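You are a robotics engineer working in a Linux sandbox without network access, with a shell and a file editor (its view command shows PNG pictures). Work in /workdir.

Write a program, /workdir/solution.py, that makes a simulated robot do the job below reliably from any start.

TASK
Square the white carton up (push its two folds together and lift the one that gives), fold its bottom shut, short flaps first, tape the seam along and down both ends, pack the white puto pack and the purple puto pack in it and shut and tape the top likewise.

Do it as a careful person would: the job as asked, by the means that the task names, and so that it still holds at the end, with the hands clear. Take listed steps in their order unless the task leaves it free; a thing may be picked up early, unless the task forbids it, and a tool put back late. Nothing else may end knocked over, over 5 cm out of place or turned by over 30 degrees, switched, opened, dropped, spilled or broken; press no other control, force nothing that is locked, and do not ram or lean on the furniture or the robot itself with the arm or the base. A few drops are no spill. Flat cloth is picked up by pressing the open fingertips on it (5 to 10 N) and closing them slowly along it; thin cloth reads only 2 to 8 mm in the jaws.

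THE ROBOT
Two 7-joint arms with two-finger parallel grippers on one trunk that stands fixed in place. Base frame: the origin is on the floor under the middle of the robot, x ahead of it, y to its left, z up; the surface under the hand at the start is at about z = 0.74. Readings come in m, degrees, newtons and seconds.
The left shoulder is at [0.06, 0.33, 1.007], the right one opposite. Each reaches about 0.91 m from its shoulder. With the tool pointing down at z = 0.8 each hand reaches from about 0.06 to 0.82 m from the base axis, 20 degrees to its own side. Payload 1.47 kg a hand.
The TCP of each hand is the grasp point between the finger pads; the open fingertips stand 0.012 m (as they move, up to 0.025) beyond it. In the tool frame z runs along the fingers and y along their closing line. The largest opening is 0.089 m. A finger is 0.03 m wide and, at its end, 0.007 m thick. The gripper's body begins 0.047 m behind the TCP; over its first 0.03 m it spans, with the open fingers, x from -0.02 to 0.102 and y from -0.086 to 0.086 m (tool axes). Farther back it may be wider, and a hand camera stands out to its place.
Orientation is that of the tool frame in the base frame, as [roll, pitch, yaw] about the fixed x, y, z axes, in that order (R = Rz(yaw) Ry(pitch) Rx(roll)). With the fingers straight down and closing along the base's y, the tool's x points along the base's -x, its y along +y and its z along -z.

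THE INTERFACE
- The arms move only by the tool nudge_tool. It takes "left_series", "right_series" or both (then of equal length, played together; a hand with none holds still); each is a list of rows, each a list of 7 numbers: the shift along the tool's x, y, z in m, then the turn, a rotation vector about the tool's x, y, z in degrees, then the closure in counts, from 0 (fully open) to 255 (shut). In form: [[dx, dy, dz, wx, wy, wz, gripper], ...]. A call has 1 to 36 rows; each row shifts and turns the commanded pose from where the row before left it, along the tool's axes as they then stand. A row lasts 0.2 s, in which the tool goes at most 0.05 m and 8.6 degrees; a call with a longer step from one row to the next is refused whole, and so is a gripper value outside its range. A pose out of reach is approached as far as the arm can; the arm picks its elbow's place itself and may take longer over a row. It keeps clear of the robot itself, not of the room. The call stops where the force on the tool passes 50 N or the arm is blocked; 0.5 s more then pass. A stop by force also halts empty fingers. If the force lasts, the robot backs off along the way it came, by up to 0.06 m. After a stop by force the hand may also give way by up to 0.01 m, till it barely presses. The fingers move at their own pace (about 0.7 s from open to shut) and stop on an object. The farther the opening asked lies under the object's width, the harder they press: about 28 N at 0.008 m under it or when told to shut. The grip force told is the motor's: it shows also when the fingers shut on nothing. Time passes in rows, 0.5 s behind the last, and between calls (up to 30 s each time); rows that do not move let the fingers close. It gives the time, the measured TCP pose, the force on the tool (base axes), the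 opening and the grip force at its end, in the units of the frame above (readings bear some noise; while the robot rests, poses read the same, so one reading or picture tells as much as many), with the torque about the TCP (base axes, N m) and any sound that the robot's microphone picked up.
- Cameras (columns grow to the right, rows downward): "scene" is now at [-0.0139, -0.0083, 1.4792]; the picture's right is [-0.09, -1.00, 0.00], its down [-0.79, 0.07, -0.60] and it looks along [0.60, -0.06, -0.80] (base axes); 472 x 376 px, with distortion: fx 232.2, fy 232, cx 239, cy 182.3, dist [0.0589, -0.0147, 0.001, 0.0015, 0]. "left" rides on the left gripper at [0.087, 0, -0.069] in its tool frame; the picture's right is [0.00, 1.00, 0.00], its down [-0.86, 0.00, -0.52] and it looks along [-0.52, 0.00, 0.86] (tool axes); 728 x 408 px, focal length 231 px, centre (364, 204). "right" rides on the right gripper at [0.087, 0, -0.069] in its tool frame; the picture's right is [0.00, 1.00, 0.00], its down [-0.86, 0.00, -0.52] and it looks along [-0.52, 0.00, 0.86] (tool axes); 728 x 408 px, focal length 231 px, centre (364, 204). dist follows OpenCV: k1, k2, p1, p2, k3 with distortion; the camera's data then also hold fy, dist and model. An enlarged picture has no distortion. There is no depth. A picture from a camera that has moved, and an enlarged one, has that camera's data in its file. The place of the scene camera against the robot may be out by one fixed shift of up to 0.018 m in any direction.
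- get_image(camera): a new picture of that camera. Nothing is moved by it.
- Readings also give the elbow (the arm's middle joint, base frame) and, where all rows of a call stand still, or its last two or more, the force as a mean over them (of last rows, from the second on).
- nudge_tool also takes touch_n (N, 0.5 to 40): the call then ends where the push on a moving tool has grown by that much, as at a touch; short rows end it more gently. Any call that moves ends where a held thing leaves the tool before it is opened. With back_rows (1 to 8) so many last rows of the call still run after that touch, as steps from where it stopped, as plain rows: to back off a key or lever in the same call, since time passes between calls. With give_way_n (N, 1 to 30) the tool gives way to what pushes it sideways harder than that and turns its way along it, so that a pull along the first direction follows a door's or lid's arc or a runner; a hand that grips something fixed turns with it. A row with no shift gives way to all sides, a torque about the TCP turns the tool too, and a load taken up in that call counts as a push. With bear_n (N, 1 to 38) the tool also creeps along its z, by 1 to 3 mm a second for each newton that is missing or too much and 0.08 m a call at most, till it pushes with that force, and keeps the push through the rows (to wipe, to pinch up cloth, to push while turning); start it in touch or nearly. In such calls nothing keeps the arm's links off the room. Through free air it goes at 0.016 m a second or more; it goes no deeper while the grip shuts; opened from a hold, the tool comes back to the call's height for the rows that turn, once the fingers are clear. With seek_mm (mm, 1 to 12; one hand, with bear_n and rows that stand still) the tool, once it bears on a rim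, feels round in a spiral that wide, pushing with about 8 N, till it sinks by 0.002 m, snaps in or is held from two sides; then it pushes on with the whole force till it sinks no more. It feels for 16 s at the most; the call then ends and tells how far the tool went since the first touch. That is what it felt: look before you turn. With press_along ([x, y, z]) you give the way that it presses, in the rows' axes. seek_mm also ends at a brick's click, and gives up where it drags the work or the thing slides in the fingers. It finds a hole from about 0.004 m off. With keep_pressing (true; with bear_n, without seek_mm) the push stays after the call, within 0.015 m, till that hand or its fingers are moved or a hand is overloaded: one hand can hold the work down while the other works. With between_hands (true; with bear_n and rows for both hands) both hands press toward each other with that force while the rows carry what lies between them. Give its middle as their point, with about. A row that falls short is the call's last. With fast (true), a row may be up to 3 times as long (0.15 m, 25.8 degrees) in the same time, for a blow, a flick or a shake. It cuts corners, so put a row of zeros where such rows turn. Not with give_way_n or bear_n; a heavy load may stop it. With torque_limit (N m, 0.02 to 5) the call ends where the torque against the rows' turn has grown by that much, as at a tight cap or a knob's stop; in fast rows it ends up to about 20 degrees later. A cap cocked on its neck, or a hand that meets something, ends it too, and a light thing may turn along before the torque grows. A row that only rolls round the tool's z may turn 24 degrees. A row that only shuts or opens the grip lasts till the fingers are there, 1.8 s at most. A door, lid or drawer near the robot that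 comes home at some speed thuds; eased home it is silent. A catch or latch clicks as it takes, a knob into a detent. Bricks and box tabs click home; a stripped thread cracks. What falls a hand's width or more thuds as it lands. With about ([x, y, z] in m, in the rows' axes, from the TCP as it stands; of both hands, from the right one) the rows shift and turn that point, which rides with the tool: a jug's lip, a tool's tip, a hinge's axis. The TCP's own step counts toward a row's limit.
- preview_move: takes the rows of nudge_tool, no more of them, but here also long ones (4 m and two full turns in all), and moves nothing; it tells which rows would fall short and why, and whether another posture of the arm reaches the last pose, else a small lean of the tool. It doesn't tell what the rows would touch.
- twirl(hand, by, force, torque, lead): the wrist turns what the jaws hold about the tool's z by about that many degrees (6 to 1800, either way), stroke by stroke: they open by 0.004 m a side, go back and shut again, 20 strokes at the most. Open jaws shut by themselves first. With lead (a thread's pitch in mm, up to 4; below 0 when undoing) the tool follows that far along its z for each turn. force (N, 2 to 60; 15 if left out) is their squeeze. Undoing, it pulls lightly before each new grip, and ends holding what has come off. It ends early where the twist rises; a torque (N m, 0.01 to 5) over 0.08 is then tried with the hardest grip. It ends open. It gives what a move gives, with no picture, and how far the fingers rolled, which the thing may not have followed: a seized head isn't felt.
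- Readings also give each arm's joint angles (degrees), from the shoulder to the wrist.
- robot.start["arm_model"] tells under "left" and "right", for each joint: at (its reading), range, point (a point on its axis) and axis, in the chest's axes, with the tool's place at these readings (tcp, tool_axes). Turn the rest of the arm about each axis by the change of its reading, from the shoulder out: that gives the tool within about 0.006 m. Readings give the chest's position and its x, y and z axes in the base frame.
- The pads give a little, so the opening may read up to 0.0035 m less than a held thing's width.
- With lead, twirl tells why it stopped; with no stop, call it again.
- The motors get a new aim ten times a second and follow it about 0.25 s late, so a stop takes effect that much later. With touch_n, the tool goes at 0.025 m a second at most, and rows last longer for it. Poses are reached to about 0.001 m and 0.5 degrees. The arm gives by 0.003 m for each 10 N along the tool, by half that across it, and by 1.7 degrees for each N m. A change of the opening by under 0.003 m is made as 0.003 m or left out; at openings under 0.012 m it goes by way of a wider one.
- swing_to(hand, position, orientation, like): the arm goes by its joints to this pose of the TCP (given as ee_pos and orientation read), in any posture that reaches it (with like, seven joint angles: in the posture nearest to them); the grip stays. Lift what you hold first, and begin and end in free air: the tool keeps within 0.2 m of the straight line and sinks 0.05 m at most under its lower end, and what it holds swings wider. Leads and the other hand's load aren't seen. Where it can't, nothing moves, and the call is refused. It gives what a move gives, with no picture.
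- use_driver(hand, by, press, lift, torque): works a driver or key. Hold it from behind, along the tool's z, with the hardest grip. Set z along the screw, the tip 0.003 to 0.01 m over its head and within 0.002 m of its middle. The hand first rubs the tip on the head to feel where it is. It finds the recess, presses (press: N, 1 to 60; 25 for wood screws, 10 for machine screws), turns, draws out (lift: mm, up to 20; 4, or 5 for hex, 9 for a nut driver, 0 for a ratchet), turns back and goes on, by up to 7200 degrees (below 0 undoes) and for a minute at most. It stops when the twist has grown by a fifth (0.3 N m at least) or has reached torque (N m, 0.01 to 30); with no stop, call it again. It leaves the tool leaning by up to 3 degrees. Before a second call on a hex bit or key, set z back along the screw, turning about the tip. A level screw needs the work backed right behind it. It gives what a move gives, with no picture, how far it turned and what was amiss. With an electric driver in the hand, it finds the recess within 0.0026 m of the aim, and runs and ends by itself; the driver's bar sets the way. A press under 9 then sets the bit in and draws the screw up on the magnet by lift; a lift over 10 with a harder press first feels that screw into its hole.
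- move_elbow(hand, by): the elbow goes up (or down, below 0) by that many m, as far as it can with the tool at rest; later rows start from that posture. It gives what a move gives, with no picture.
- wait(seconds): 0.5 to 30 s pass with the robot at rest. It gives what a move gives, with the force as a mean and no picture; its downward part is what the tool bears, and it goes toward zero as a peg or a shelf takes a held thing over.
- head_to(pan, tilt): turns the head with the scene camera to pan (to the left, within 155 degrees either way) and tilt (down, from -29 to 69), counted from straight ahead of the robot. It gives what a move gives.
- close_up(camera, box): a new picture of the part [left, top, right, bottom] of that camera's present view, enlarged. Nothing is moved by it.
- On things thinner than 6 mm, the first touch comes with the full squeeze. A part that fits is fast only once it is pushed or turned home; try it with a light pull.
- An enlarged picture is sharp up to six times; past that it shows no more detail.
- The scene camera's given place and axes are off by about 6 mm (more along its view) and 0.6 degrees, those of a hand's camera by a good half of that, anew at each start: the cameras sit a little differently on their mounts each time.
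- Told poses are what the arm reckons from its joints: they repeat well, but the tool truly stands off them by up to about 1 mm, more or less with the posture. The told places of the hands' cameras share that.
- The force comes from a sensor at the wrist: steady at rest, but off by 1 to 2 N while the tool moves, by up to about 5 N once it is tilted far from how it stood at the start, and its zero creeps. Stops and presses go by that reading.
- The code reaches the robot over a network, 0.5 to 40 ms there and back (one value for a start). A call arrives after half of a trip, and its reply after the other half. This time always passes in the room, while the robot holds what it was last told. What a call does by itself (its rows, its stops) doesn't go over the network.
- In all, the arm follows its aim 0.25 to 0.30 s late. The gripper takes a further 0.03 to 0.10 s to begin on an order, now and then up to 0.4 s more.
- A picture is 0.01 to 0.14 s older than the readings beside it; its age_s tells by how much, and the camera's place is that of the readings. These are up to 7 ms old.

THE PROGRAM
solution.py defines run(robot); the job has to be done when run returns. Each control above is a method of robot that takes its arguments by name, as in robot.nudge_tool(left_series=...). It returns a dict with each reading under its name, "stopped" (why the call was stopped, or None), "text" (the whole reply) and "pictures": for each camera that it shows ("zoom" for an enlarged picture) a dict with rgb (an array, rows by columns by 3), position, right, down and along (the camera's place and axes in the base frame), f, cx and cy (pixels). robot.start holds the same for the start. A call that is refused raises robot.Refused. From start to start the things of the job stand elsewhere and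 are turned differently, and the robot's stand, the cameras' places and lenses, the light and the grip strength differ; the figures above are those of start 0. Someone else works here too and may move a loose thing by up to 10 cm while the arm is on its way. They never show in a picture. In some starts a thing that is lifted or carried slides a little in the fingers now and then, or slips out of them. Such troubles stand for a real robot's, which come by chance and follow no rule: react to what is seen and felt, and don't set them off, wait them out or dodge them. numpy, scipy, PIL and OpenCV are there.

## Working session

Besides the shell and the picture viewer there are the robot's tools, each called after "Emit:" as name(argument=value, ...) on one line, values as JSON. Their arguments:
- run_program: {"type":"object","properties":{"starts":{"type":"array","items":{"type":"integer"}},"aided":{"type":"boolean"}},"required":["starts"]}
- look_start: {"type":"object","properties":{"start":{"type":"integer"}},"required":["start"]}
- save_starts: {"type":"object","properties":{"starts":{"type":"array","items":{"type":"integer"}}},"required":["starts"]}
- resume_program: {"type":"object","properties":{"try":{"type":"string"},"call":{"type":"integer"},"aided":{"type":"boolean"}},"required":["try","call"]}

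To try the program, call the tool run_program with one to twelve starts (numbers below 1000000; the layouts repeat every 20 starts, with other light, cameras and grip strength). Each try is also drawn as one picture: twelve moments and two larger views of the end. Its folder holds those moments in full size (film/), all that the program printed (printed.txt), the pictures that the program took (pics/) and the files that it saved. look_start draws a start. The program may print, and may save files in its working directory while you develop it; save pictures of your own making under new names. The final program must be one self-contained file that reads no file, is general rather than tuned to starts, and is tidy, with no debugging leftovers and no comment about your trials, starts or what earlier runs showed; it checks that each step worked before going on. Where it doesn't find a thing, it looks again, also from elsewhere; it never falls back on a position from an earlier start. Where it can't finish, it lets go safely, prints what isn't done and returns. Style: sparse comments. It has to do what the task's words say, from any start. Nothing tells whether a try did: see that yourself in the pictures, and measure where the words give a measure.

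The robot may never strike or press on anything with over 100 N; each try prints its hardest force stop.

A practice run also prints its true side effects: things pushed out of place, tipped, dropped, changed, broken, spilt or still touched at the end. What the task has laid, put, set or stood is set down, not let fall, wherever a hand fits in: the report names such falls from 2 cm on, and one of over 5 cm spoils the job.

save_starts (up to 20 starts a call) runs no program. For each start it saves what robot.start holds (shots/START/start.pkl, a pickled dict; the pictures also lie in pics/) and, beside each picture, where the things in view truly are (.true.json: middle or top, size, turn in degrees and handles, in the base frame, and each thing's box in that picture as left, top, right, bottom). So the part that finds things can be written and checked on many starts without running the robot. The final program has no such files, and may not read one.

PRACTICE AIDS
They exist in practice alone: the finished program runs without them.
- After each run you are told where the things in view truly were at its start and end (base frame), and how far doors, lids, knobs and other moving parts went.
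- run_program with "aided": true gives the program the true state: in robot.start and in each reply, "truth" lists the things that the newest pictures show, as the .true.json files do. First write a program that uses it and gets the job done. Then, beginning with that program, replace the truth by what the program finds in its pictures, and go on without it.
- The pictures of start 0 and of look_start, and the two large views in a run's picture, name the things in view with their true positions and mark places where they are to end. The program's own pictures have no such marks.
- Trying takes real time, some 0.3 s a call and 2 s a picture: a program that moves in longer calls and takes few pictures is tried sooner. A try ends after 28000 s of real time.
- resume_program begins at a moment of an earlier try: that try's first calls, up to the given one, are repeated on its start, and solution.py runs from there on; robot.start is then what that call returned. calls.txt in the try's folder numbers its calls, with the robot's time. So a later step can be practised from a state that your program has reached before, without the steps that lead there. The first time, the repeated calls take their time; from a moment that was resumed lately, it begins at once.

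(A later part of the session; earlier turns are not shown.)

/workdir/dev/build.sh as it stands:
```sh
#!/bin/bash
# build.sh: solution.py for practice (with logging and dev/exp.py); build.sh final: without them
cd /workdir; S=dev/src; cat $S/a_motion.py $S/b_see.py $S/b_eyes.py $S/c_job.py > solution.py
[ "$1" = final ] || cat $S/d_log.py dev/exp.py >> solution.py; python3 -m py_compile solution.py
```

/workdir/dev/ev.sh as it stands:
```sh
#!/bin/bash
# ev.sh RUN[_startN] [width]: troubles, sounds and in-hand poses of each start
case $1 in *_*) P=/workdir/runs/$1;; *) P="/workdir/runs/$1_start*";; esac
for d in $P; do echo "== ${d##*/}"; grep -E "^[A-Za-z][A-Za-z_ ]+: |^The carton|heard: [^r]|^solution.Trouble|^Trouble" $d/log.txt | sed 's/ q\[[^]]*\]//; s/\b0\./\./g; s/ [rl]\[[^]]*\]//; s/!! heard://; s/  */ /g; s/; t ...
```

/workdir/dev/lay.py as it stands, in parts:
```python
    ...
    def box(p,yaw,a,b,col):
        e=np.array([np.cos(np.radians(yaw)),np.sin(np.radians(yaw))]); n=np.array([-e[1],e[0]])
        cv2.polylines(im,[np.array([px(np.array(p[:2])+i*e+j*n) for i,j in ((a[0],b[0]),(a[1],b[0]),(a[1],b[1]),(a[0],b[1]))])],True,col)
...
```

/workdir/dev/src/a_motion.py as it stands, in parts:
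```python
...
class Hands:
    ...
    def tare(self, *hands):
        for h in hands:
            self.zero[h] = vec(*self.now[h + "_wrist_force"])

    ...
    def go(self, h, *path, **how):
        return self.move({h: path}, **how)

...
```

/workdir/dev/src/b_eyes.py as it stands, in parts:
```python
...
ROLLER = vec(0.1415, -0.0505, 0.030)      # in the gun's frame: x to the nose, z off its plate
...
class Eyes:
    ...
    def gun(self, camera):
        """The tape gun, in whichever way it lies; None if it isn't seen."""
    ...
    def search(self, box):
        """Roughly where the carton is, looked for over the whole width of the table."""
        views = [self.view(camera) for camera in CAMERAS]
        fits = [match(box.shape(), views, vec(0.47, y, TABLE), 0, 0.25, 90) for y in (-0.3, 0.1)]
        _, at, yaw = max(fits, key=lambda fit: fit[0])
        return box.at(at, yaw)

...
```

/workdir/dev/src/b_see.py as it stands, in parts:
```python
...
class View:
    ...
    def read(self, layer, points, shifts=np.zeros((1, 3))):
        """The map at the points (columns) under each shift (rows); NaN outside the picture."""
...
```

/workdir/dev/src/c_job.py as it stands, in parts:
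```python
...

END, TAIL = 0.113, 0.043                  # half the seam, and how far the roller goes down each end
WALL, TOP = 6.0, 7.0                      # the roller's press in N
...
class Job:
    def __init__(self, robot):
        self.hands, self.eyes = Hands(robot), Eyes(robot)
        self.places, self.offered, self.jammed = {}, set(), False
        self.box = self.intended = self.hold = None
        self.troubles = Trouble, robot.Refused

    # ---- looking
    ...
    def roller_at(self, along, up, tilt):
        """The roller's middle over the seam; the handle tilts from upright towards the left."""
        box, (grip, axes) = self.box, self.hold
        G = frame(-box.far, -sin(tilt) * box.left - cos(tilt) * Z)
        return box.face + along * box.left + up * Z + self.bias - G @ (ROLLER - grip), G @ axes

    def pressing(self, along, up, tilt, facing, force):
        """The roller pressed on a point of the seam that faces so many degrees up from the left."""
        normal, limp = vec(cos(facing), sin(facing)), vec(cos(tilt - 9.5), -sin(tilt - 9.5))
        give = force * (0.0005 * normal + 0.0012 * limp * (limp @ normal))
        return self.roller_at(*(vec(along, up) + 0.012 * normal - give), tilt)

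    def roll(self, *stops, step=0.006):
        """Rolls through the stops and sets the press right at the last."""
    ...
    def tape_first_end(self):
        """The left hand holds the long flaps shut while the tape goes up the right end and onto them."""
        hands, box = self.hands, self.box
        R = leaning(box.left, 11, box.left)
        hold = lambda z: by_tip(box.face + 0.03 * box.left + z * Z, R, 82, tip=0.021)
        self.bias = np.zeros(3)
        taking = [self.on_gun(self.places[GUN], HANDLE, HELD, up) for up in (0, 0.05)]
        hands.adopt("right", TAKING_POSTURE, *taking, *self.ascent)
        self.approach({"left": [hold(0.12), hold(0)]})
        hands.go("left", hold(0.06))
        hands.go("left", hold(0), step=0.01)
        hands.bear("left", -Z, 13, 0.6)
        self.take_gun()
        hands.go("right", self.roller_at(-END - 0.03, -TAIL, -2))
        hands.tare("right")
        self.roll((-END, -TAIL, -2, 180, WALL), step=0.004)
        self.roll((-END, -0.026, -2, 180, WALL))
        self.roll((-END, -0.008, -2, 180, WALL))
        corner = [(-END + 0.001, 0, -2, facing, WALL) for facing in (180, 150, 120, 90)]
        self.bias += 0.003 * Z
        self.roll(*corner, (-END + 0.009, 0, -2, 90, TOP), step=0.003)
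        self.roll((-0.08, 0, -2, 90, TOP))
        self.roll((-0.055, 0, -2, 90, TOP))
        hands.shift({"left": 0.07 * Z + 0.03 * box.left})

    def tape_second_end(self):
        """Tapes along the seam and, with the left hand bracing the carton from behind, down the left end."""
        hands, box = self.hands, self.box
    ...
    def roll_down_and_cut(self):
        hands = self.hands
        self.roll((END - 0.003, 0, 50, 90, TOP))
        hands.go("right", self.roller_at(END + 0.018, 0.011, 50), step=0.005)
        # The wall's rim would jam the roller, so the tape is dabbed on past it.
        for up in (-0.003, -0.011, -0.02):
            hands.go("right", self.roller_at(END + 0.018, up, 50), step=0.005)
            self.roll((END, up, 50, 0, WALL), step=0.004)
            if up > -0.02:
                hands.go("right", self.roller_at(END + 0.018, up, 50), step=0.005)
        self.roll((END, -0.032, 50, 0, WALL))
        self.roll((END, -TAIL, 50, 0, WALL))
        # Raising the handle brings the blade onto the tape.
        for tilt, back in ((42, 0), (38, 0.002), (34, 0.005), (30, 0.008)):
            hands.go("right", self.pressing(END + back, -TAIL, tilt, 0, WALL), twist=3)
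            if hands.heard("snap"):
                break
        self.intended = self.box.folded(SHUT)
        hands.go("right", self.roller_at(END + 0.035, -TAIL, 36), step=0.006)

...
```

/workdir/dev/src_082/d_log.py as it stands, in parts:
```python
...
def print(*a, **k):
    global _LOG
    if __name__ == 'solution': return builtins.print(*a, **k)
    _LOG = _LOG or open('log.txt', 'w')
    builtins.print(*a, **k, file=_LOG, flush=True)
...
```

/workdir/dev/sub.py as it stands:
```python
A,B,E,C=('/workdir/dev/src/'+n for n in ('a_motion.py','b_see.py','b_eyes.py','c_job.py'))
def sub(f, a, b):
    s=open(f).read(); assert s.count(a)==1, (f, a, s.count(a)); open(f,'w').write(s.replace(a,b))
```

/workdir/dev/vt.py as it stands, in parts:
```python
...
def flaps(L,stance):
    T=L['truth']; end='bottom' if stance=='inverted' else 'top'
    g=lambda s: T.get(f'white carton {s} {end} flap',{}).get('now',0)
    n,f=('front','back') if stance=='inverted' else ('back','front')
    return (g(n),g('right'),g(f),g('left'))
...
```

View /workdir/dev/m.png

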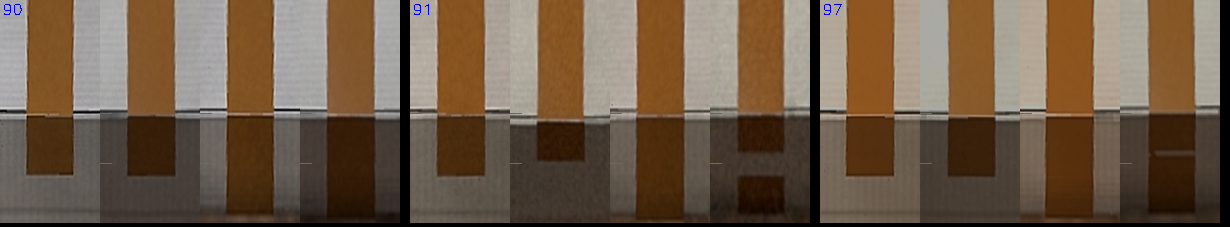

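```bash
cd /workdir; for r in 065 066 073 081; do echo "== $r $(grep -h 'END, TAIL' $(ls -d runs/${r}_start*|head -1)/solution.py | cut -c1-40)"; python3 dev/tape.py $r 2>&1 | sed 's/seam [0-9.]* //g' | tail -12; done; dev/ev.sh 081 | grep -o "[0-9]* roll:[0-9]* F[^;]*snap[^;]*" | head -20; grep -n -B12 -A6 "snap, rip" runs/084_start91/log.txt | cut -c1-140
```

```text
== 065 END, TAIL = 0.113, 0.051                
065_start42 inv tail 61 inv tail 63 upr tail 105 upr tail 5
065_start43 inv tail 64 inv tail 6 upr tail 110 upr tail 106
065_start44 inv tail 60 inv tail 61 upr tail 7 upr tail 108
065_start46 inv tail 62 inv tail 64 upr tail 109 upr tail 103
065_start48 inv tail 62 inv tail 61 upr tail 107 upr tail 109
065_start50 inv tail 57 inv tail 57 upr tail 109 upr tail 5
== 066 END, TAIL = 0.113, 0.051                
066_start45 inv tail 62 inv tail 62 upr tail 5 upr tail 5
066_start47 inv tail 61 inv tail 5 upr tail 104 upr tail 106
066_start49 inv tail 63 inv tail 60 upr tail 109 upr tail 5
066_start51 inv tail 58 inv tail 62 upr tail 7 upr tail 105
066_start52 inv tail 63 inv tail 5 upr tail 110 upr tail 5
066_start53 inv tail 61 inv tail 62 upr tail 109 upr tail 107
066_start54 inv tail 64 inv tail 5 upr tail 6 upr tail 106
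066_start55 inv tail 61 inv tail 61 upr tail 108 upr tail 5
066_start56 inv tail 61 inv tail 60 upr tail 107 upr tail 106
066_start57 inv tail 61 inv tail 63 upr tail 108 upr tail 106
066_start58 inv tail 61 inv tail 63 upr tail 109 upr tail 5
066_start63 inv tail 61 inv tail 61 upr tail 106 upr tail 107
== 073 END, TAIL = 0.113, 0.048                
073_start64 inv tail 5 inv tail 64
073_start65 inv tail 62 inv tail 62 upr tail 107 upr tail 5
073_start66 inv tail 63 inv tail 60 upr tail 107 upr tail 109
073_start67 inv tail 59 inv tail 61 upr tail 103 upr tail 5
073_start68 inv tail 61 inv tail 65 upr tail 110 upr tail 105
073_start69 inv tail 61 inv tail 63 upr tail 106 upr tail 5
073_start70
073_start71 inv tail 64 inv tail 62 upr tail 109 upr tail 106
073_start72 inv tail 62 inv tail 63 upr tail 108 upr tail 104
073_start73 inv tail 62 inv tail 61 upr tail 110 upr tail 109
073_start74 inv tail 63 inv tail 64 upr tail 107 upr tail 105
073_start75 inv tail 61 inv tail 64 upr tail 108 upr tail 5
== 081 END, TAIL = 0.113, 0.048                
081_start76 inv tail 59 inv tail 58 upr tail 109 upr tail 5
081_start77 inv tail 62 inv tail 61 upr tail 106 upr tail 104
081_start78 inv tail 62 inv tail 5 upr tail 109 upr tail 5
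081_start79 inv tail 60 inv tail 61 upr tail 109 upr tail 107
081_start80 inv tail 62 inv tail 62 upr tail 108 upr tail 106
081_start81 inv tail 61 inv tail 5 upr tail 107 upr tail 106
081_start82 inv tail 61 inv tail 63 upr tail 110 upr tail 5
081_start83 inv tail 62 inv tail 62 upr tail 105 upr tail 107
081_start84 inv tail 62 inv tail 62 upr tail 110 upr tail 109
081_start85 inv tail 61 inv tail 5 upr tail 106 upr tail 104
081_start86 inv tail 60 inv tail 63 upr tail 110 upr tail 106
081_start87 inv tail 62 inv tail 60 upr tail 110 upr tail 107
803 roll:1310 F[-.2 6 2.6] snap, rip 
808 roll:1310 F[-.2 6.1 1.8] snap, rip 
388 roll:1310 F[.2 -.5 .7] snap 
598 roll:1310 F[.4 -.7 .2] snap 
719 roll:1310 F[.1 .2 -.3] snap 
841 roll:1310 F[0 -.6 .3] snap 
961 roll:1310 F[.7 -.3 .2] snap 
1081 roll:1310 F[.1 0 .1] snap 
1204 roll:1310 F[-.5 -.4 -.1] snap 
1816 roll:1310 F[.3 -5.2 -1.3] snap, rip 
2235 roll:1310 F[-.2 -.3 7.6] snap, rip 
2285 roll:1310 F[.6 5.3 2.4] snap, rip 
2364 roll:1310 F[-.3 -.9 7.4] snap, rip 
2415 roll:1310 F[.3 5 2.7] snap, rip 
2486 roll:1310 F[-.4 -5.2 -.6] snap, rip 
792 roll:1310 F[-1.2 6.1 .4] snap, rip 
780 roll:1310 F[-.4 4.7 1 ] snap, rip 
405-807 roll_down_and_cut:1380 r[0.411 0.105 0.974] F[0.2 -0.3 0.6]  
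406-808 roll:1319 r[0.411 0.092 0.977] F[0.3 -0.4 0.6]  
407-809 roll:1319 r[0.41 0.089 0.978] F[1 3.9 1.3] e[-1 3 0]  
408-810 roll:1319 r[0.41 0.088 0.979] F[0.7 5.6 2.1] e[-0 4 1]  
409-811 roll_down_and_cut:1383 r[0.411 0.098 0.974] F[0.1 -0.4 0.3]  
410-812 roll_down_and_cut:1380 r[0.411 0.097 0.966] F[-0.2 -0.5 0.6]  
411-814 roll:1319 r[0.411 0.087 0.971] F[0.4 4.3 0.9] e[0 3 0] !! heard: rip  
412-815 roll:1319 r[0.41 0.086 0.972] F[0.9 5.5 1.8] e[-1 4 2]  
413-816 roll_down_and_cut:1383 r[0.411 0.096 0.966] F[0.2 -0.7 0.2]  
414-817 roll_down_and_cut:1380 r[0.411 0.096 0.957] F[0.1 -0.4 0.8]  
415-818 roll:1319 r[0.41 0.086 0.962] F[0.7 4.9 0.5] e[-0 3 1]  
416-819 roll:1319 r[0.41 0.086 0.952] F[0.2 5 1.8] e[-1 4 2] !! heard: rip  
417:820 roll:1319 r[0.41 0.086 0.94 ] F[-0.1 5.5 1.7] e[-0 4 2] !! heard: snap, rip  
418-821 roll_down_and_cut:1388 r[0.41 0.063 0.955] F[0.4 4.6 -0.6] e[-1 4 0] !! heard: snap  
419-822 roll_down_and_cut:1392 r[0.411 0.072 0.962] F[0.3 -0.5 0.5]  
420-826 tape_second_end:1371 l[0.487 0.18 1.1 ] F[0 -0.2 0.3]  
421-829 tape_second_end:1372 r[0.411 -0.165 1.067] F[-0.4 -0.4 0.3]  
422-831 put_gun:1291 r[0.436 -0.46 1.042] F[0.1 -0.1 0 ] q[ 27 -62 -47 156 -56 38 -164]  
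423-834 put_gun:1292 SW r[0.435 -0.46 1.038] F[0.5 -0.6 0 ] q[-35 -42 8 156 53 36 -70]  
```

```bash
cd /workdir; cat > dev/depth.py <<'E'
import glob,re,sys
for r in sys.argv[1:]:
  for d in sorted(glob.glob(f'/workdir/runs/{r}_start*')):
    L=open(d+'/log.txt').read().splitlines(); out=[]
    z=lambda l: float(re.search(r'r\[\s*(\S+)\s+(\S+)\s+([\d.]+)',l)[3])
    idx=[i for i,l in enumerate(L) if 'roll_down_and_cut' in l]
    groups=[]
    for i in idx:
        if groups and i-groups[-1][-1]<14: groups[-1].append(i)
        else: groups.append([i])
    for g in groups:
        if len(g)<6: continue
        top=z(L[g[0]-1]); rolls=[i for i in range(g[0],g[-1]) if ' roll:' in L[i]]
        last=rolls[-1]; sn=[round((top-z(L[i])-.012)*1000) for i in rolls if 'snap' in L[i]]
        # first end
        f=[i for i in range(g[0]) if 'tape_first_end' in L[i] and ' r[' in L[i]][-1]
        e=[i for i in range(f,g[0]) if 'tape_first_end' in L[i] and ' l[' in L[i]][0]
        first=round((z(L[e-1])-z(L[f+1])-.012)*1000); s1=[i for i in range(f,e) if 'snap' in L[i]]
        out.append(f"{'top' if top<1.04 else 'bot'} first {first}{' SNAP' if s1 else ''} second {round((top-z(L[last])-.012)*1000)}{' SNAP'+str(sn) if sn else ''}")
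    print(d.split('/')[-1],' | '.join(out[:1]+out[1:][-1:]))
E
python3 dev/depth.py 065 066 073 081 082 084
```

```text
065_start42 
065_start43 
065_start44 
065_start46 
065_start48 
065_start50 
066_start45 
066_start47 
066_start49 
066_start51 
066_start52 
066_start53 
066_start54 
066_start55 
066_start56 
066_start57 
066_start58 
066_start63 
073_start64 bot first 44 second 38
073_start65 bot first 44 second 40 | top first 42 second 39 SNAP[39]
073_start66 bot first 44 second 38 | top first 44 second 38
073_start67 bot first 44 second 39 | top first 44 second 38 SNAP[38]
073_start68 bot first 39 second 38 | top first 40 second 40 SNAP[40]
073_start69 bot first 47 second 38 | top first 50 SNAP second 38
073_start70 
073_start71 bot first 46 second 38 | top first 45 second 39
073_start72 bot first 44 second 38 | top first 44 second 37
073_start73 bot first 47 second 39 | top first 47 second 37
073_start74 bot first 44 second 39 | top first 44 second 40 SNAP[40]
073_start75 bot first 48 second 38 | top first 49 second 38
081_start76 bot first 45 second 37 | top first 45 second 38
081_start77 bot first 46 second 39 | top first 47 second 38
081_start78 bot first 49 second 39 | top first 49 second 39
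081_start79 bot first 43 second 41 | top first 42 second 39 SNAP[39]
081_start80 bot first 43 second 38 | top first 40 second 39 SNAP[39]
081_start81 bot first 43 second 39 | top first 44 second 39 SNAP[39]
081_start82 bot first 48 second 38 | top first 49 second 38
081_start83 bot first 48 second 37 | top first 48 second 37
081_start84 bot first 49 second 39 | top first 48 second 38
081_start85 bot first 43 second 40 | top first 43 second 40 SNAP[40]
081_start86 bot first 44 second 40 | top first 44 second 37
081_start87 bot first 43 second 39 | top first 42 second 39 SNAP[39]
082_start79 bot first 38 second 35 | top first 38 second 34
082_start82 bot first 43 second 35 | top first 43 second 35
082_start83 bot first 42 second 35 | top first 44 second 31
082_start84 bot first 43 second 34 | top first 43 second 33
082_start88 bot first 42 second 35 | top first 41 second 33
082_start89 bot first 42 second 35 | top first 41 second 32
084_start90 bot first 42 second 34 | top first 40 second 33
084_start91 bot first 34 second 33 | top first 33 second 34 SNAP[34]
084_start97 bot first 39 second 35 | top first 38 second 35 SNAP[35]
```

```bash
cd /workdir; sed -n 388,418p runs/084_start91/log.txt | cut -c1-120; echo; grep -n -B14 -A3 "snap, rip" runs/081_start80/log.txt | cut -c1-120 | head -30; python3 - <<'E'
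import glob,re
for r in ('073','081','082','084'):
  for d in sorted(glob.glob(f'/workdir/runs/{r}_start*')):
    L=open(d+'/log.txt').read().splitlines()
    P=lambda l: [float(x) for x in re.search(r'r\[\s*(\S+)\s+(\S+)\s+([\d.]+)',l).groups()]
    idx=[i for i,l in enumerate(L) if 'roll_down_and_cut' in l]
    if not idx: continue
    g=[i for i in idx if i>idx[-1]-30]
    if P(L[g[0]-1])[2]>1.04: continue
    b=[i for i in range(g[0]) if 'tape_second_end' in L[i] and i<g[0]-1]
    prev=[i for i in range(b[-3]) if ' roll:' in L[i]][-1]
    rolls=[i for i in range(g[0],g[-1]) if ' roll:' in L[i]]
    print(d[-11:], 'z@.095',P(L[prev])[2],'z@end',P(L[g[0]-1])[2],re.search(r'F\[.*?\]',L[g[0]-1])[0],'last',P(L[rolls[-1]])[1:],re.search(r'F\[.*?\]',L[rolls[-1]])[0],'SNAP'*any('snap' in L[i] for i in rolls))
E
```

```text
786 roll:1319 r[0.411 -0.114 1.046] F[-0.3 -0.8 7.1] e[0 0 2]  
788 roll:1319 r[0.41 -0.049 1.036] F[0.4 -1.5 8.6] e[0 -1 3] !! heard: rip  
788 roll:1319 r[0.41 -0.048 1.035] F[0.3 -1.1 6.8]  
790 roll:1319 r[0.411 0.013 1.019] F[-0.1 -1.4 8.8] e[0 -1 2] !! heard: rip  
791 roll:1319 r[0.411 0.014 1.02 ] F[0.4 -0.5 7 ]  
793 roll:1319 r[0.411 0.072 0.997] F[-0.4 -1.3 7.6] !! heard: rip  
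796 tape_second_end:1366 l[0.467 -0.113 0.877] F[-1.5 -0.2 -1.3]  
797 tape_second_end:1368 l[0.468 -0.112 0.873] F[0.3 0.6 -0.1]  
798 tape_second_end:1368 l[0.468 -0.112 0.87 ] F[0.3 -0.1 0.2]  
799 tape_second_end:1368 l[0.468 -0.112 0.868] F[-0.2 0.5 4.1] e[1 0 3]  
800 tape_second_end:1368 l[0.468 -0.112 0.868] F[-0.8 1.4 8.9] e[1 0 6]  
801 tape_second_end:1368 l[0.468 -0.112 0.867] F[-1.4 1.9 13.3] e[1 0 9]  
802 roll:1319 r[0.411 0.088 0.996] F[0.3 0 1.5]  
803 roll:1319 r[0.41 0.09 0.992] F[0.1 2.9 2.8] e[-1 2 1]  
804 roll:1319 r[0.411 0.089 0.987] F[0.2 2.8 1.9] !! heard: rip  
804 roll:1319 r[0.41 0.091 0.986] F[0.9 5.2 6.8] e[-1 3 3]  
806 roll_down_and_cut:1377 r[0.411 0.105 0.988] F[0.5 -0.5 0.3]  
807 roll_down_and_cut:1380 r[0.411 0.105 0.974] F[0.2 -0.3 0.6]  
808 roll:1319 r[0.411 0.092 0.977] F[0.3 -0.4 0.6]  
809 roll:1319 r[0.41 0.089 0.978] F[1 3.9 1.3] e[-1 3 0]  
810 roll:1319 r[0.41 0.088 0.979] F[0.7 5.6 2.1] e[-0 4 1]  
811 roll_down_and_cut:1383 r[0.411 0.098 0.974] F[0.1 -0.4 0.3]  
812 roll_down_and_cut:1380 r[0.411 0.097 0.966] F[-0.2 -0.5 0.6]  
814 roll:1319 r[0.411 0.087 0.971] F[0.4 4.3 0.9] e[0 3 0] !! heard: rip  
815 roll:1319 r[0.41 0.086 0.972] F[0.9 5.5 1.8] e[-1 4 2]  
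816 roll_down_and_cut:1383 r[0.411 0.096 0.966] F[0.2 -0.7 0.2]  
817 roll_down_and_cut:1380 r[0.411 0.096 0.957] F[0.1 -0.4 0.8]  
818 roll:1319 r[0.41 0.086 0.962] F[0.7 4.9 0.5] e[-0 3 1]  
819 roll:1319 r[0.41 0.086 0.952] F[0.2 5 1.8] e[-1 4 2] !! heard: rip  
820 roll:1319 r[0.41 0.086 0.94 ] F[-0.1 5.5 1.7] e[-0 4 2] !! heard: snap, rip  
821 roll_down_and_cut:1388 r[0.41 0.063 0.955] F[0.4 4.6 -0.6] e[-1 4 0] !! heard: snap  

372-792 roll:1310 r[0.451 0.091 0.987] F[0.1 5.4 7.4] e[-1 2 4]  
373-793 roll_down_and_cut:1364 r[0.451 0.106 0.989] F[-0.3 0.2 0.1]  
374-794 roll_down_and_cut:1367 r[0.452 0.107 0.974] F[-0.4 0.5 0 ]  
375-796 roll:1310 r[0.452 0.093 0.979] F[0 0.7 0 ]  
376-797 roll:1310 r[0.451 0.09 0.98 ] F[0.2 3.2 0.6] e[-1 2 1]  
377-798 roll:1310 r[0.451 0.088 0.981] F[0.3 5.9 1.7] e[-1 3 2]  
378-799 roll_down_and_cut:1370 r[0.452 0.098 0.975] F[-0.1 0.6 0.1]  
379-800 roll_down_and_cut:1367 r[0.452 0.098 0.967] F[-0.2 0.3 0.3]  
380-801 roll:1310 r[0.451 0.088 0.972] F[0 5.2 0.6] e[-1 3 1] !! heard: rip  
381-802 roll_down_and_cut:1370 r[0.452 0.098 0.967] F[0.1 0.4 0.1]  
382-803 roll_down_and_cut:1367 r[0.452 0.098 0.958] F[-0.4 0.3 0 ]  
383-805 roll:1310 r[0.451 0.088 0.963] F[0.5 4.7 0.5] e[-1 3 1]  
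384-806 roll:1310 r[0.451 0.087 0.963] F[0.1 5.3 0.6] e[-1 4 2]  
385-807 roll:1310 r[0.451 0.087 0.949] F[0.2 6.3 2.1] e[-1 4 3] !! heard: rip  
386:808 roll:1310 r[0.451 0.087 0.936] F[-0.2 6.1 1.8] e[-1 4 2] !! heard: snap, rip  
387-809 roll_down_and_cut:1375 r[0.451 0.063 0.952] F[0.2 5.9 -0.4] e[-2 4 2] !! heard: snap  
388-810 roll_down_and_cut:1379 r[0.452 0.072 0.957] F[-0.1 0.1 0 ]  
389-814 tape_second_end:1358 l[0.527 0.18 1.1 ] F[-0.3 -0.2 0.3]  
073_start65 z@.095 1.001 z@end 0.998 F[0.5 4.3 7.8] last [0.091, 0.947] F[0.3 5.3 0.6] SNAP
073_start66 z@.095 1.002 z@end 0.999 F[-0.7 3.5 6.7] last [0.092, 0.949] F[-0.1 5.6 2.1] 
073_start67 z@.095 1.002 z@end 0.999 F[-0.5 2.9 7 ] last [0.088, 0.949] F[-0.2 5.5 1.8] SNAP
073_start68 z@.095 0.999 z@end 0.987 F[0.1 5.4 7.9] last [0.087, 0.935] F[0 5.9 1.8] SNAP
073_start69 z@.095 1.007 z@end 1.005 F[-0.3 3.7 7.6] last [0.093, 0.955] F[0.2 6.1 2.6] 
073_start71 z@.095 1.002 z@end 1.0 F[-0.5 3.9 6.9] last [0.09, 0.949] F[-0.2 4.9 0.6] 
073_start72 z@.095 1.002 z@end 0.999 F[-0.4 3.5 6.9] last [0.09, 0.95] F[0.2 6 2.4] 
073_start73 z@.095 1.004 z@end 1.002 F[-0.1 3.9 5.9] last [0.091, 0.953] F[0.1 6.9 1.8] 
073_start74 z@.095 1.001 z@end 0.998 F[-0.9 4.1 7.2] last [0.09, 0.946] F[-0.5 6 1.4] SNAP
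073_start75 z@.095 1.007 z@end 1.005 F[0.1 3.6 6.8] last [0.094, 0.955] F[0.6 6.7 2.6] 
081_start76 z@.095 1.004 z@end 1.001 F[-0.5 3.9 6.3] last [0.091, 0.951] F[-0.2 5.5 0.9] 
081_start77 z@.095 1.005 z@end 1.003 F[-0.2 3.8 7.5] last [0.094, 0.953] F[-0.1 5.6 3.3] 
081_start78 z@.095 1.006 z@end 1.004 F[-0.7 4.2 7.1] last [0.095, 0.953] F[0.2 6.1 1.1] 
081_start79 z@.095 1.001 z@end 0.988 F[-1.4 4.8 7.2] last [0.088, 0.937] F[-0.2 6 2.6] SNAP
081_start80 z@.095 1.0 z@end 0.987 F[0.1 5.4 7.4] last [0.087, 0.936] F[-0.2 6.1 1.8] SNAP
081_start81 z@.095 1.002 z@end 1.0 F[-0.6 3.4 6.9] last [0.09, 0.949] F[-0.3 5.5 1.3] SNAP
081_start82 z@.095 1.005 z@end 1.003 F[-0.3 3.7 7.3] last [0.094, 0.953] F[-0.1 6.6 2.3] 
081_start83 z@.095 1.008 z@end 1.006 F[1.6 2.5 7 ] last [0.096, 0.957] F[1.6 5.7 2.8] 
081_start84 z@.095 1.006 z@end 1.006 F[0.3 0.4 6.8] last [0.095, 0.956] F[0.5 5.1 1.4] 
081_start85 z@.095 1.002 z@end 0.989 F[-0.4 8.4 8.2] last [0.09, 0.937] F[-1.2 6.1 0.4] SNAP
081_start86 z@.095 1.002 z@end 1.0 F[-0.8 3.2 6.7] last [0.091, 0.951] F[-0.6 5.8 2.2] 
081_start87 z@.095 1.002 z@end 0.998 F[-0.9 3.9 6.9] last [0.087, 0.947] F[-0.1 5.4 1.6] SNAP
082_start79 z@.095 1.001 z@end 0.999 F[-0.8 3.5 7.5] last [0.089, 0.953] F[-0.8 6 1.8] 
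082_start82 z@.095 1.005 z@end 1.004 F[-0.6 4.5 8 ] last [0.093, 0.957] F[-0.6 6.4 1 ] 
082_start83 z@.095 1.006 z@end 1.006 F[0.8 -0.6 6.8] last [0.09, 0.963] F[0.5 4.9 2.8] 
082_start84 z@.095 1.008 z@end 1.006 F[0 4.3 7.2] last [0.094, 0.961] F[0 6 1.9] 
082_start88 z@.095 1.004 z@end 1.0 F[0.5 4 8.2] last [0.089, 0.955] F[0.2 6 2.3] 
082_start89 z@.095 1.003 z@end 1.001 F[-0.9 3.9 7.1] last [0.092, 0.957] F[-0.8 6 1.8] 
084_start90 z@.095 1.002 z@end 1.001 F[-0.6 4.2 7 ] last [0.089, 0.956] F[0.2 4.9 1.5] 
084_start91 z@.095 0.997 z@end 0.986 F[0.9 5.2 6.8] last [0.086, 0.94] F[-0.1 5.5 1.7] SNAP
084_start97 z@.095 1.004 z@end 0.992 F[0.5 4.9 7.3] last [0.088, 0.945] F[-0.4 5.1 1.9] SNAP
```

```bash
cd /workdir/dev; python3 - <<'E'
from sub import *
sub(C,"END, TAIL = 0.113, 0.043 ","END, TAIL = 0.113, 0.046 ")
sub(C,"""        self.troubles = Trouble, robot.Refused
""","""        self.bias, self.shortfall = np.zeros(3), 0.0
        self.troubles = Trouble, robot.Refused
""")
sub(C,"self.bias - G @ (ROLLER - grip), G @ axes","self.bias - G @ (ROLLER - grip - self.shortfall * X), G @ axes")
sub(C,"""        hands.go("right", self.roller_at(-END - 0.03, -TAIL, -2))
        hands.tare("right")
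        self.roll((-END, -TAIL, -2, 180, WALL), step=0.004)
""","""        # The first strip begins lower, since the roller's height is unsure until it has felt the flaps.
        depth = TAIL + 0.007 * (box.stance == "inverted")
        hands.go("right", self.roller_at(-END - 0.03, -depth, -2))
        hands.tare("right")
        self.roll((-END, -depth, -2, 180, WALL), step=0.004)
""")
sub(C,"self.bias += 0.003 * Z","self.bias += 0.005 * Z")
sub(C,"""        self.roll((-0.055, 0, -2, 90, TOP))
""","""        self.roll((-0.055, 0, -2, 90, TOP))
        # What lacked in height lies in the grip on the handle, and so tilts with the gun.
        lack = np.clip(self.shortfall - self.bias[2], -0.012, 0.012) - self.shortfall
        self.shortfall, self.bias = self.shortfall + lack, self.bias + lack * Z
""")
sub(C,"""        self.roll((END - 0.003, 0, 50, 90, TOP))
        hands.go("right", self.roller_at(END + 0.018, 0.011, 50), step=0.005)
""","""        self.roll((END - 0.014, 0, 50, 90, TOP))
        hands.go("right", self.pressing(END - 0.003, 0, 50, 90, TOP), self.roller_at(END + 0.018, 0.011, 50), step=0.005)
""")
sub(C,"for up in (-0.003, -0.011, -0.02):","for up in (-0.005, -0.013, -0.022):")
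sub(C,"self.roll((END, -0.032, 50, 0, WALL))","self.roll((END, -0.034, 50, 0, WALL))")
E
cd ..; dev/build.sh; timeout 500 python3 dev/fake.py 3 2>&1 | tail -5
```

```text
3 695s 30 swings  []
```

Emit:
run_program(starts=[91,97,92,80,83,69])

```text
start 91: the program ran to its end; ended at 850 s after 494 calls; force stops 0; side effects: none; picture: runs/085_start91/film.png
truly, at the start (base frame, m): white carton middle [0.395, -0.126, 0.741], turned -111.0 degrees; white puto pack middle [0.432, 0.076, 0.762], turned 158.0 degrees; white carton inside top [0.353, -0.11, 0.818], turned -111.0 degrees; purple puto pack middle [0.459, 0.221, 0.762], turned 163.0 degrees; white carton left top flap middle [0.486, -0.124, 0.748], turned to 0.0 degrees (shut 90.0, open 0.0); white carton front top flap middle [0.477, -0.158, 0.741], turned to 0.0 degrees (shut 90.0, open 0.0); white carton left wall middle [0.407, -0.094, 0.748], turned to 2.0 degrees (shut 90.0, open 0.0); white carton back top flap middle [0.423, -0.298, 0.75], turned to 0.0 degrees (shut 90.0, open 0.0); white carton back wall middle [0.341, -0.266, 0.75], turned to 178.0 degrees (shut 90.0, open 0.0); white carton left bottom flap middle [0.329, -0.063, 0.748], turned to 0.0 degrees (shut 90.0, open 0.0); white carton front bottom flap middle [0.313, -0.095, 0.741], turned to 0.0 degrees (shut 90.0, open 0.0); white carton back bottom flap middle [0.259, -0.234, 0.75], turned to 0.0 degrees (shut 90.0, open 0.0); carton leaflet middle [0.712, -0.129, 0.873], turned -74.0 degrees; steamer cloth middle [0.722, 0.315, 0.767], its own corners [[0.644, 0.368, 0.743], [0.611, 0.264, 0.742], [0.756, 0.244, 0.74], [0.75, 0.453, 0.787]], 25% lying open; red tape gun middle [0.492, -0.549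, 0.769], turned 20.0 degrees
truly, at the end (base frame, m): white carton middle [0.489, -0.162, 0.791], turned -90.0 degrees; red tape gun middle [0.493, -0.549, 0.769], turned 20.0 degrees; white carton left top flap middle [0.412, -0.088, 0.838], turned to 89.9 degrees (shut 90.0, open 0.0); white carton left wall middle [0.412, -0.05, 0.791], turned to 89.9 degrees (shut 90.0, open 0.0); white carton back top flap middle [0.374, -0.162, 0.841], turned to 90.1 degrees (shut 90.0, open 0.0); white carton front top flap middle [0.451, -0.162, 0.841], turned to 90.3 degrees (shut 90.0, open 0.0); white carton right top flap middle [0.413, -0.236, 0.838], turned to 89.9 degrees (shut 90.0, open 0.0); white carton right wall middle [0.413, -0.274, 0.791], turned to 89.9 degrees (shut 90.0, open 0.0); white carton back wall middle [0.336, -0.162, 0.791], turned to 90.1 degrees (shut 90.0, open 0.0)
truly, parts that move: white carton left top flap turns from 90 (shut) to 0 (open) degrees: 0 at the start, 0 to 115.6 on the way, 89.9 at the end; white carton front top flap turns from 90 (shut) to 0 (open) degrees: 0 at the start, -1.9 to 90.3 on the way, 90.3 at the end; white carton left wall turns from 90 (shut) to 0 (open) degrees: 2 at the start, 2 to 134.9 on the way, 89.9 at the end; white carton back top flap turns from 90 (shut) to 0 (open) degrees: 0 at the start, -2.4 to 90.3 on the way, 90.1 at the end; white carton back wall turns from 90 (shut) to 0 (open) degrees: 178 at the start, 45.1 to 178 on the way, 90.1 at the end; white carton left bottom flap turns from 90 (shut) to 0 (open) degrees: 0 at the start, 0 to 118.7 on the way, 89.7 at the end; white carton front bottom flap turns from 90 (shut) to 0 (open) degrees: 0 at the start, 0 to 90.3 on the way,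 90 at the end; white carton back bottom flap turns from 90 (shut) to 0 (open) degrees: 0 at the start, 0 to 90.3 on the way, 90 at the end

start 97: the program ran to its end; ended at 892 s after 540 calls; force stops 0; side effects: none; picture: runs/085_start97/film.png
truly, at the start (base frame, m): white puto pack middle [0.492, 0.011, 0.762], turned -5.0 degrees; white carton inside top [0.487, -0.169, 0.818], turned -102.0 degrees; purple puto pack middle [0.455, 0.165, 0.762], turned -60.0 degrees; white carton back bottom flap middle [0.414, -0.307, 0.75], turned to 0.0 degrees (shut 90.0, open 0.0); white carton back wall middle [0.501, -0.325, 0.75], turned to 178.0 degrees (shut 90.0, open 0.0); white carton front bottom flap middle [0.445, -0.16, 0.741], turned to 0.0 degrees (shut 90.0, open 0.0); white carton left bottom flap middle [0.455, -0.126, 0.748], turned to 0.0 degrees (shut 90.0, open 0.0); white carton left wall middle [0.538, -0.143, 0.748], turned to 2.0 degrees (shut 90.0, open 0.0); white carton back top flap middle [0.587, -0.342, 0.75], turned to 0.0 degrees (shut 90.0, open 0.0); white carton front top flap middle [0.617, -0.196, 0.741], turned to 0.0 degrees (shut 90.0, open 0.0); white carton left top flap middle [0.621, -0.16, 0.748], turned to 0.0 degrees (shut 90.0, open 0.0); red tape gun middle [0.487, -0.536, 0.769], turned 18.0 degrees
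truly, at the end (base frame, m): white carton middle [0.57, -0.16, 0.791], turned -90.0 degrees; red tape gun middle [0.488, -0.54, 0.769], turned 18.0 degrees; white carton left top flap middle [0.494, -0.086, 0.838], turned to 90.0 degrees (shut 90.0, open 0.0); white carton left wall middle [0.494, -0.048, 0.791], turned to 89.9 degrees (shut 90.0, open 0.0); white carton back top flap middle [0.455, -0.16, 0.841], turned to 90.1 degrees (shut 90.0, open 0.0); white carton front top flap middle [0.532, -0.16, 0.841], turned to 90.3 degrees (shut 90.0, open 0.0); white carton right top flap middle [0.494, -0.233, 0.838], turned to 90.0 degrees (shut 90.0, open 0.0); white carton right wall middle [0.494, -0.272, 0.791], turned to 89.9 degrees (shut 90.0, open 0.0); white carton back wall middle [0.417, -0.16, 0.791], turned to 90.1 degrees (shut 90.0, open 0.0)
truly, parts that move: white carton back bottom flap turns from 90 (shut) to 0 (open) degrees: 0 at the start, -1 to 90.3 on the way, 90 at the end; white carton back wall turns from 90 (shut) to 0 (open) degrees: 178 at the start, 45.3 to 178 on the way, 90.1 at the end; white carton front bottom flap turns from 90 (shut) to 0 (open) degrees: 0 at the start, 0 to 90.3 on the way, 90 at the end; white carton left bottom flap turns from 90 (shut) to 0 (open) degrees: 0 at the start, 0 to 124.8 on the way, 89.7 at the end; white carton left wall turns from 90 (shut) to 0 (open) degrees: 2 at the start, 2 to 134.7 on the way, 89.9 at the end; white carton back top flap turns from 90 (shut) to 0 (open) degrees: 0 at the start, -2.5 to 90.3 on the way, 90.1 at the end; white carton front top flap turns from 90 (shut) to 0 (open) degrees: 0 at the start, -1.4 to 90.3 on the way, 90.3 at the end; white carton left top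 flap turns from 90 (shut) to 0 (open) degrees: 0 at the start, 0 to 115.9 on the way, 90 at the end

start 92: the program ran to its end; ended at 852 s after 501 calls; force stops 0; side effects: none; picture: runs/085_start92/film.png
truly, at the start (base frame, m): white carton middle [0.404, -0.139, 0.741], turned -100.0 degrees; white puto pack middle [0.425, 0.05, 0.762], turned -3.0 degrees; white carton inside top [0.36, -0.131, 0.818], turned -100.0 degrees; purple puto pack middle [0.471, 0.225, 0.762], turned 129.0 degrees; carton leaflet middle [0.71, -0.187, 0.873], turned -92.0 degrees; white carton back top flap middle [0.464, -0.302, 0.75], turned to 0.0 degrees (shut 90.0, open 0.0); white carton front top flap middle [0.49, -0.154, 0.741], turned to 0.0 degrees (shut 90.0, open 0.0); white carton left top flap middle [0.493, -0.119, 0.748], turned to 0.0 degrees (shut 90.0, open 0.0); white carton back wall middle [0.377, -0.286, 0.75], turned to 178.0 degrees (shut 90.0, open 0.0); white carton left wall middle [0.41, -0.104, 0.748], turned to 2.0 degrees (shut 90.0, open 0.0); white carton back bottom flap middle [0.291, -0.271, 0.75], turned to 0.0 degrees (shut 90.0, open 0.0); white carton front bottom flap middle [0.317, -0.123, 0.741], turned to 0.0 degrees (shut 90.0, open 0.0); white carton left bottom flap middle [0.327, -0.089, 0.748], turned to 0.0 degrees (shut 90.0, open 0.0); red tape gun middle [0.504, -0.55, 0.769], turned 29.0 degrees
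truly, at the end (base frame, m): white carton middle [0.485, -0.161, 0.791], turned -90.0 degrees; red tape gun middle [0.506, -0.552, 0.769], turned 28.0 degrees; white carton left top flap middle [0.408, -0.088, 0.838], turned to 89.9 degrees (shut 90.0, open 0.0); white carton left wall middle [0.408, -0.05, 0.791], turned to 89.9 degrees (shut 90.0, open 0.0); white carton front top flap middle [0.447, -0.161, 0.841], turned to 90.2 degrees (shut 90.0, open 0.0); white carton back top flap middle [0.37, -0.162, 0.841], turned to 90.1 degrees (shut 90.0, open 0.0); white carton right top flap middle [0.409, -0.235, 0.838], turned to 89.9 degrees (shut 90.0, open 0.0); white carton right wall middle [0.409, -0.273, 0.791], turned to 89.9 degrees (shut 90.0, open 0.0); white carton back wall middle [0.332, -0.162, 0.791], turned to 90.1 degrees (shut 90.0, open 0.0)
truly, parts that move: white carton back top flap turns from 90 (shut) to 0 (open) degrees: 0 at the start, -3 to 90.3 on the way, 90.1 at the end; white carton front top flap turns from 90 (shut) to 0 (open) degrees: 0 at the start, -1.8 to 90.3 on the way, 90.2 at the end; white carton left top flap turns from 90 (shut) to 0 (open) degrees: 0 at the start, 0 to 111.5 on the way, 89.9 at the end; white carton back wall turns from 90 (shut) to 0 (open) degrees: 178 at the start, 45 to 178 on the way, 90.1 at the end; white carton left wall turns from 90 (shut) to 0 (open) degrees: 2 at the start, 2 to 135 on the way, 89.9 at the end; white carton back bottom flap turns from 90 (shut) to 0 (open) degrees: 0 at the start, 0 to 90.3 on the way, 90 at the end; white carton front bottom flap turns from 90 (shut) to 0 (open) degrees: 0 at the start, 0 to 90.3 on the way, 90 at the end; white carton left bottom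 flap turns from 90 (shut) to 0 (open) degrees: 0 at the start, 0 to 104.4 on the way, 89.7 at the end

start 80: the program ran to its end; ended at 868 s after 507 calls; force stops 0; side effects: none; picture: runs/085_start80/film.png
truly, at the start (base frame, m): white puto pack middle [0.525, 0.056, 0.762], turned -4.0 degrees; white carton inside top [0.442, -0.143, 0.818], turned -102.0 degrees; purple puto pack middle [0.614, 0.177, 0.762], turned -11.0 degrees; white carton front bottom flap middle [0.399, -0.134, 0.741], turned to 0.0 degrees (shut 90.0, open 0.0); white carton back bottom flap middle [0.368, -0.281, 0.75], turned to 0.0 degrees (shut 90.0, open 0.0); white carton left bottom flap middle [0.41, -0.1, 0.748], turned to 0.0 degrees (shut 90.0, open 0.0); white carton back wall middle [0.453, -0.299, 0.75], turned to 178.0 degrees (shut 90.0, open 0.0); white carton left wall middle [0.493, -0.118, 0.748], turned to 2.0 degrees (shut 90.0, open 0.0); white carton front top flap middle [0.571, -0.171, 0.741], turned to 0.0 degrees (shut 90.0, open 0.0); white carton left top flap middle [0.575, -0.136, 0.748], turned to 0.0 degrees (shut 90.0, open 0.0); white carton back top flap middle [0.539, -0.318, 0.75], turned to 0.0 degrees (shut 90.0, open 0.0); red tape gun middle [0.6, -0.454, 0.769], turned 28.0 degrees
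truly, at the end (base frame, m): white carton middle [0.53, -0.161, 0.791], turned -90.0 degrees; red tape gun middle [0.602, -0.453, 0.769], turned 28.0 degrees; white carton left top flap middle [0.453, -0.087, 0.838], turned to 90.0 degrees (shut 90.0, open 0.0); white carton left wall middle [0.453, -0.049, 0.791], turned to 89.9 degrees (shut 90.0, open 0.0); white carton right wall middle [0.453, -0.273, 0.791], turned to 89.9 degrees (shut 90.0, open 0.0); white carton back top flap middle [0.415, -0.161, 0.841], turned to 90.1 degrees (shut 90.0, open 0.0); white carton front top flap middle [0.492, -0.161, 0.841], turned to 90.3 degrees (shut 90.0, open 0.0); white carton back wall middle [0.377, -0.161, 0.791], turned to 90.1 degrees (shut 90.0, open 0.0)
truly, parts that move: white carton front bottom flap turns from 90 (shut) to 0 (open) degrees: 0 at the start, 0 to 90.3 on the way, 90 at the end; white carton back bottom flap turns from 90 (shut) to 0 (open) degrees: 0 at the start, 0 to 90.3 on the way, 90 at the end; white carton left bottom flap turns from 90 (shut) to 0 (open) degrees: 0 at the start, 0 to 121.7 on the way, 89.7 at the end; white carton back wall turns from 90 (shut) to 0 (open) degrees: 178 at the start, 45 to 178 on the way, 90.1 at the end; white carton left wall turns from 90 (shut) to 0 (open) degrees: 2 at the start, 2 to 135 on the way, 89.9 at the end; white carton front top flap turns from 90 (shut) to 0 (open) degrees: 0 at the start, -1.6 to 90.3 on the way, 90.3 at the end; white carton left top flap turns from 90 (shut) to 0 (open) degrees: 0 at the start, 0 to 115.1 on the way, 90 at the end; white carton back top flap turns from 90 (shut) to 0 (open) degrees: 0 at the start, -3.3 to 90.3 on the way, 90.1 at the end

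start 83: the program ran to its end; ended at 875 s after 509 calls; force stops 0; side effects: none; picture: runs/085_start83/film.png
truly, at the start (base frame, m): white carton middle [0.366, -0.015, 0.741], turned -90.0 degrees; white puto pack middle [0.424, 0.156, 0.762], turned 0.0 degrees; white carton inside top [0.321, -0.015, 0.818], turned -90.0 degrees; purple puto pack middle [0.381, 0.318, 0.762], turned 57.0 degrees; white carton back top flap middle [0.454, -0.165, 0.75], turned to 0.0 degrees (shut 90.0, open 0.0); white carton front top flap middle [0.454, -0.015, 0.741], turned to 0.0 degrees (shut 90.0, open 0.0); carton leaflet middle [0.735, -0.09, 0.873], turned -90.0 degrees; white carton left top flap middle [0.451, 0.02, 0.748], turned to 0.0 degrees (shut 90.0, open 0.0); white carton back wall middle [0.366, -0.165, 0.75], turned to 178.0 degrees (shut 90.0, open 0.0); white carton left wall middle [0.366, 0.02, 0.748], turned to 2.0 degrees (shut 90.0, open 0.0); white carton back bottom flap middle [0.278, -0.165, 0.75], turned to 0.0 degrees (shut 90.0, open 0.0); white carton front bottom flap middle [0.278, -0.015, 0.741], turned to 0.0 degrees (shut 90.0, open 0.0); white carton left bottom flap middle [0.281, 0.02, 0.748], turned to 0.0 degrees (shut 90.0, open 0.0); steamer cloth middle [0.722, 0.415, 0.767], its own corners [[0.644, 0.468, 0.743], [0.611, 0.364, 0.742], [0.756, 0.344, 0.74], [0.75, 0.553, 0.787]], 25% lying open; red tape gun middle [0.39, -0.416, 0.769], turned 10.0 degrees
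truly, at the end (base frame, m): white carton middle [0.489, -0.16, 0.791], turned -90.0 degrees; white carton right top flap middle [0.413, -0.233, 0.838], turned to 89.9 degrees (shut 90.0, open 0.0); red tape gun middle [0.391, -0.412, 0.769], turned 8.0 degrees; white carton left top flap middle [0.412, -0.086, 0.838], turned to 89.9 degrees (shut 90.0, open 0.0); white carton right wall middle [0.413, -0.271, 0.791], turned to 89.9 degrees (shut 90.0, open 0.0); white carton left wall middle [0.412, -0.048, 0.791], turned to 89.9 degrees (shut 90.0, open 0.0); white carton back top flap middle [0.374, -0.16, 0.841], turned to 90.1 degrees (shut 90.0, open 0.0); white carton front top flap middle [0.451, -0.16, 0.841], turned to 90.2 degrees (shut 90.0, open 0.0); white carton back wall middle [0.336, -0.16, 0.791], turned to 90.1 degrees (shut 90.0, open 0.0)
truly, parts that move: white carton back top flap turns from 90 (shut) to 0 (open) degrees: 0 at the start, -2.9 to 90.3 on the way, 90.1 at the end; white carton front top flap turns from 90 (shut) to 0 (open) degrees: 0 at the start, -1.6 to 90.3 on the way, 90.2 at the end; white carton left top flap turns from 90 (shut) to 0 (open) degrees: 0 at the start, 0 to 114.9 on the way, 89.9 at the end; white carton back wall turns from 90 (shut) to 0 (open) degrees: 178 at the start, 45.1 to 178 on the way, 90.1 at the end; white carton left wall turns from 90 (shut) to 0 (open) degrees: 2 at the start, 2 to 134.9 on the way, 89.9 at the end; white carton back bottom flap turns from 90 (shut) to 0 (open) degrees: 0 at the start, 0 to 90.3 on the way, 90 at the end; white carton front bottom flap turns from 90 (shut) to 0 (open) degrees: 0 at the start, 0 to 90.3 on the way, 90 at the end; white carton left bottom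 flap turns from 90 (shut) to 0 (open) degrees: 0 at the start, 0 to 116.2 on the way, 89.7 at the end

start 69: the program ran to its end; ended at 873 s after 519 calls; force stops 0; side effects: none; picture: runs/085_start69/film.png
truly, at the start (base frame, m): white carton middle [0.582, -0.168, 0.741], turned -84.0 degrees; white puto pack middle [0.572, 0.013, 0.762], turned -11.0 degrees; white carton inside top [0.537, -0.173, 0.818], turned -84.0 degrees; purple puto pack middle [0.514, 0.165, 0.762], turned 20.0 degrees; white carton back bottom flap middle [0.511, -0.327, 0.75], turned to 0.0 degrees (shut 90.0, open 0.0); white carton front bottom flap middle [0.494, -0.178, 0.741], turned to 0.0 degrees (shut 90.0, open 0.0); white carton left bottom flap middle [0.494, -0.143, 0.748], turned to 0.0 degrees (shut 90.0, open 0.0); white carton back wall middle [0.598, -0.317, 0.75], turned to 178.0 degrees (shut 90.0, open 0.0); white carton left wall middle [0.578, -0.133, 0.748], turned to 2.0 degrees (shut 90.0, open 0.0); white carton back top flap middle [0.686, -0.307, 0.75], turned to 0.0 degrees (shut 90.0, open 0.0)
truly, at the end (base frame, m): white carton middle [0.579, -0.161, 0.791], turned -90.0 degrees; red tape gun middle [0.619, -0.57, 0.769], turned -5.0 degrees; white carton left top flap middle [0.503, -0.088, 0.838], turned to 90.0 degrees (shut 90.0, open 0.0); white carton left wall middle [0.503, -0.05, 0.791], turned to 89.9 degrees (shut 90.0, open 0.0); white carton back top flap middle [0.464, -0.161, 0.841], turned to 90.1 degrees (shut 90.0, open 0.0); white carton front top flap middle [0.541, -0.161, 0.841], turned to 90.3 degrees (shut 90.0, open 0.0); white carton back wall middle [0.426, -0.161, 0.791],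 turned to 90.1 degrees (shut 90.0, open 0.0); white carton right wall middle [0.502, -0.273, 0.791], turned to 89.9 degrees (shut 90.0, open 0.0); white carton right top flap middle [0.502, -0.235, 0.838], turned to 90.0 degrees (shut 90.0, open 0.0)
truly, parts that move: white carton back bottom flap turns from 90 (shut) to 0 (open) degrees: 0 at the start, 0 to 90.3 on the way, 90 at the end; white carton front bottom flap turns from 90 (shut) to 0 (open) degrees: 0 at the start, 0 to 90.3 on the way, 90 at the end; white carton left bottom flap turns from 90 (shut) to 0 (open) degrees: 0 at the start, 0 to 116 on the way, 89.7 at the end; white carton back wall turns from 90 (shut) to 0 (open) degrees: 178 at the start, 45 to 178 on the way, 90.1 at the end; white carton left wall turns from 90 (shut) to 0 (open) degrees: 2 at the start, 2 to 135 on the way, 89.9 at the end; white carton back top flap turns from 90 (shut) to 0 (open) degrees: 0 at the start, -2 to 90.3 on the way, 90.1 at the end; white carton left top flap turns from 90 (shut) to 0 (open) degrees: 0 at the start, 0 to 114.6 on the way, 90 at the end; white carton front top flap turns from 90 (shut) to 0 (open) degrees: 0 at the start, -1.9 to 90.3 on the way, 90.3 at the end
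```

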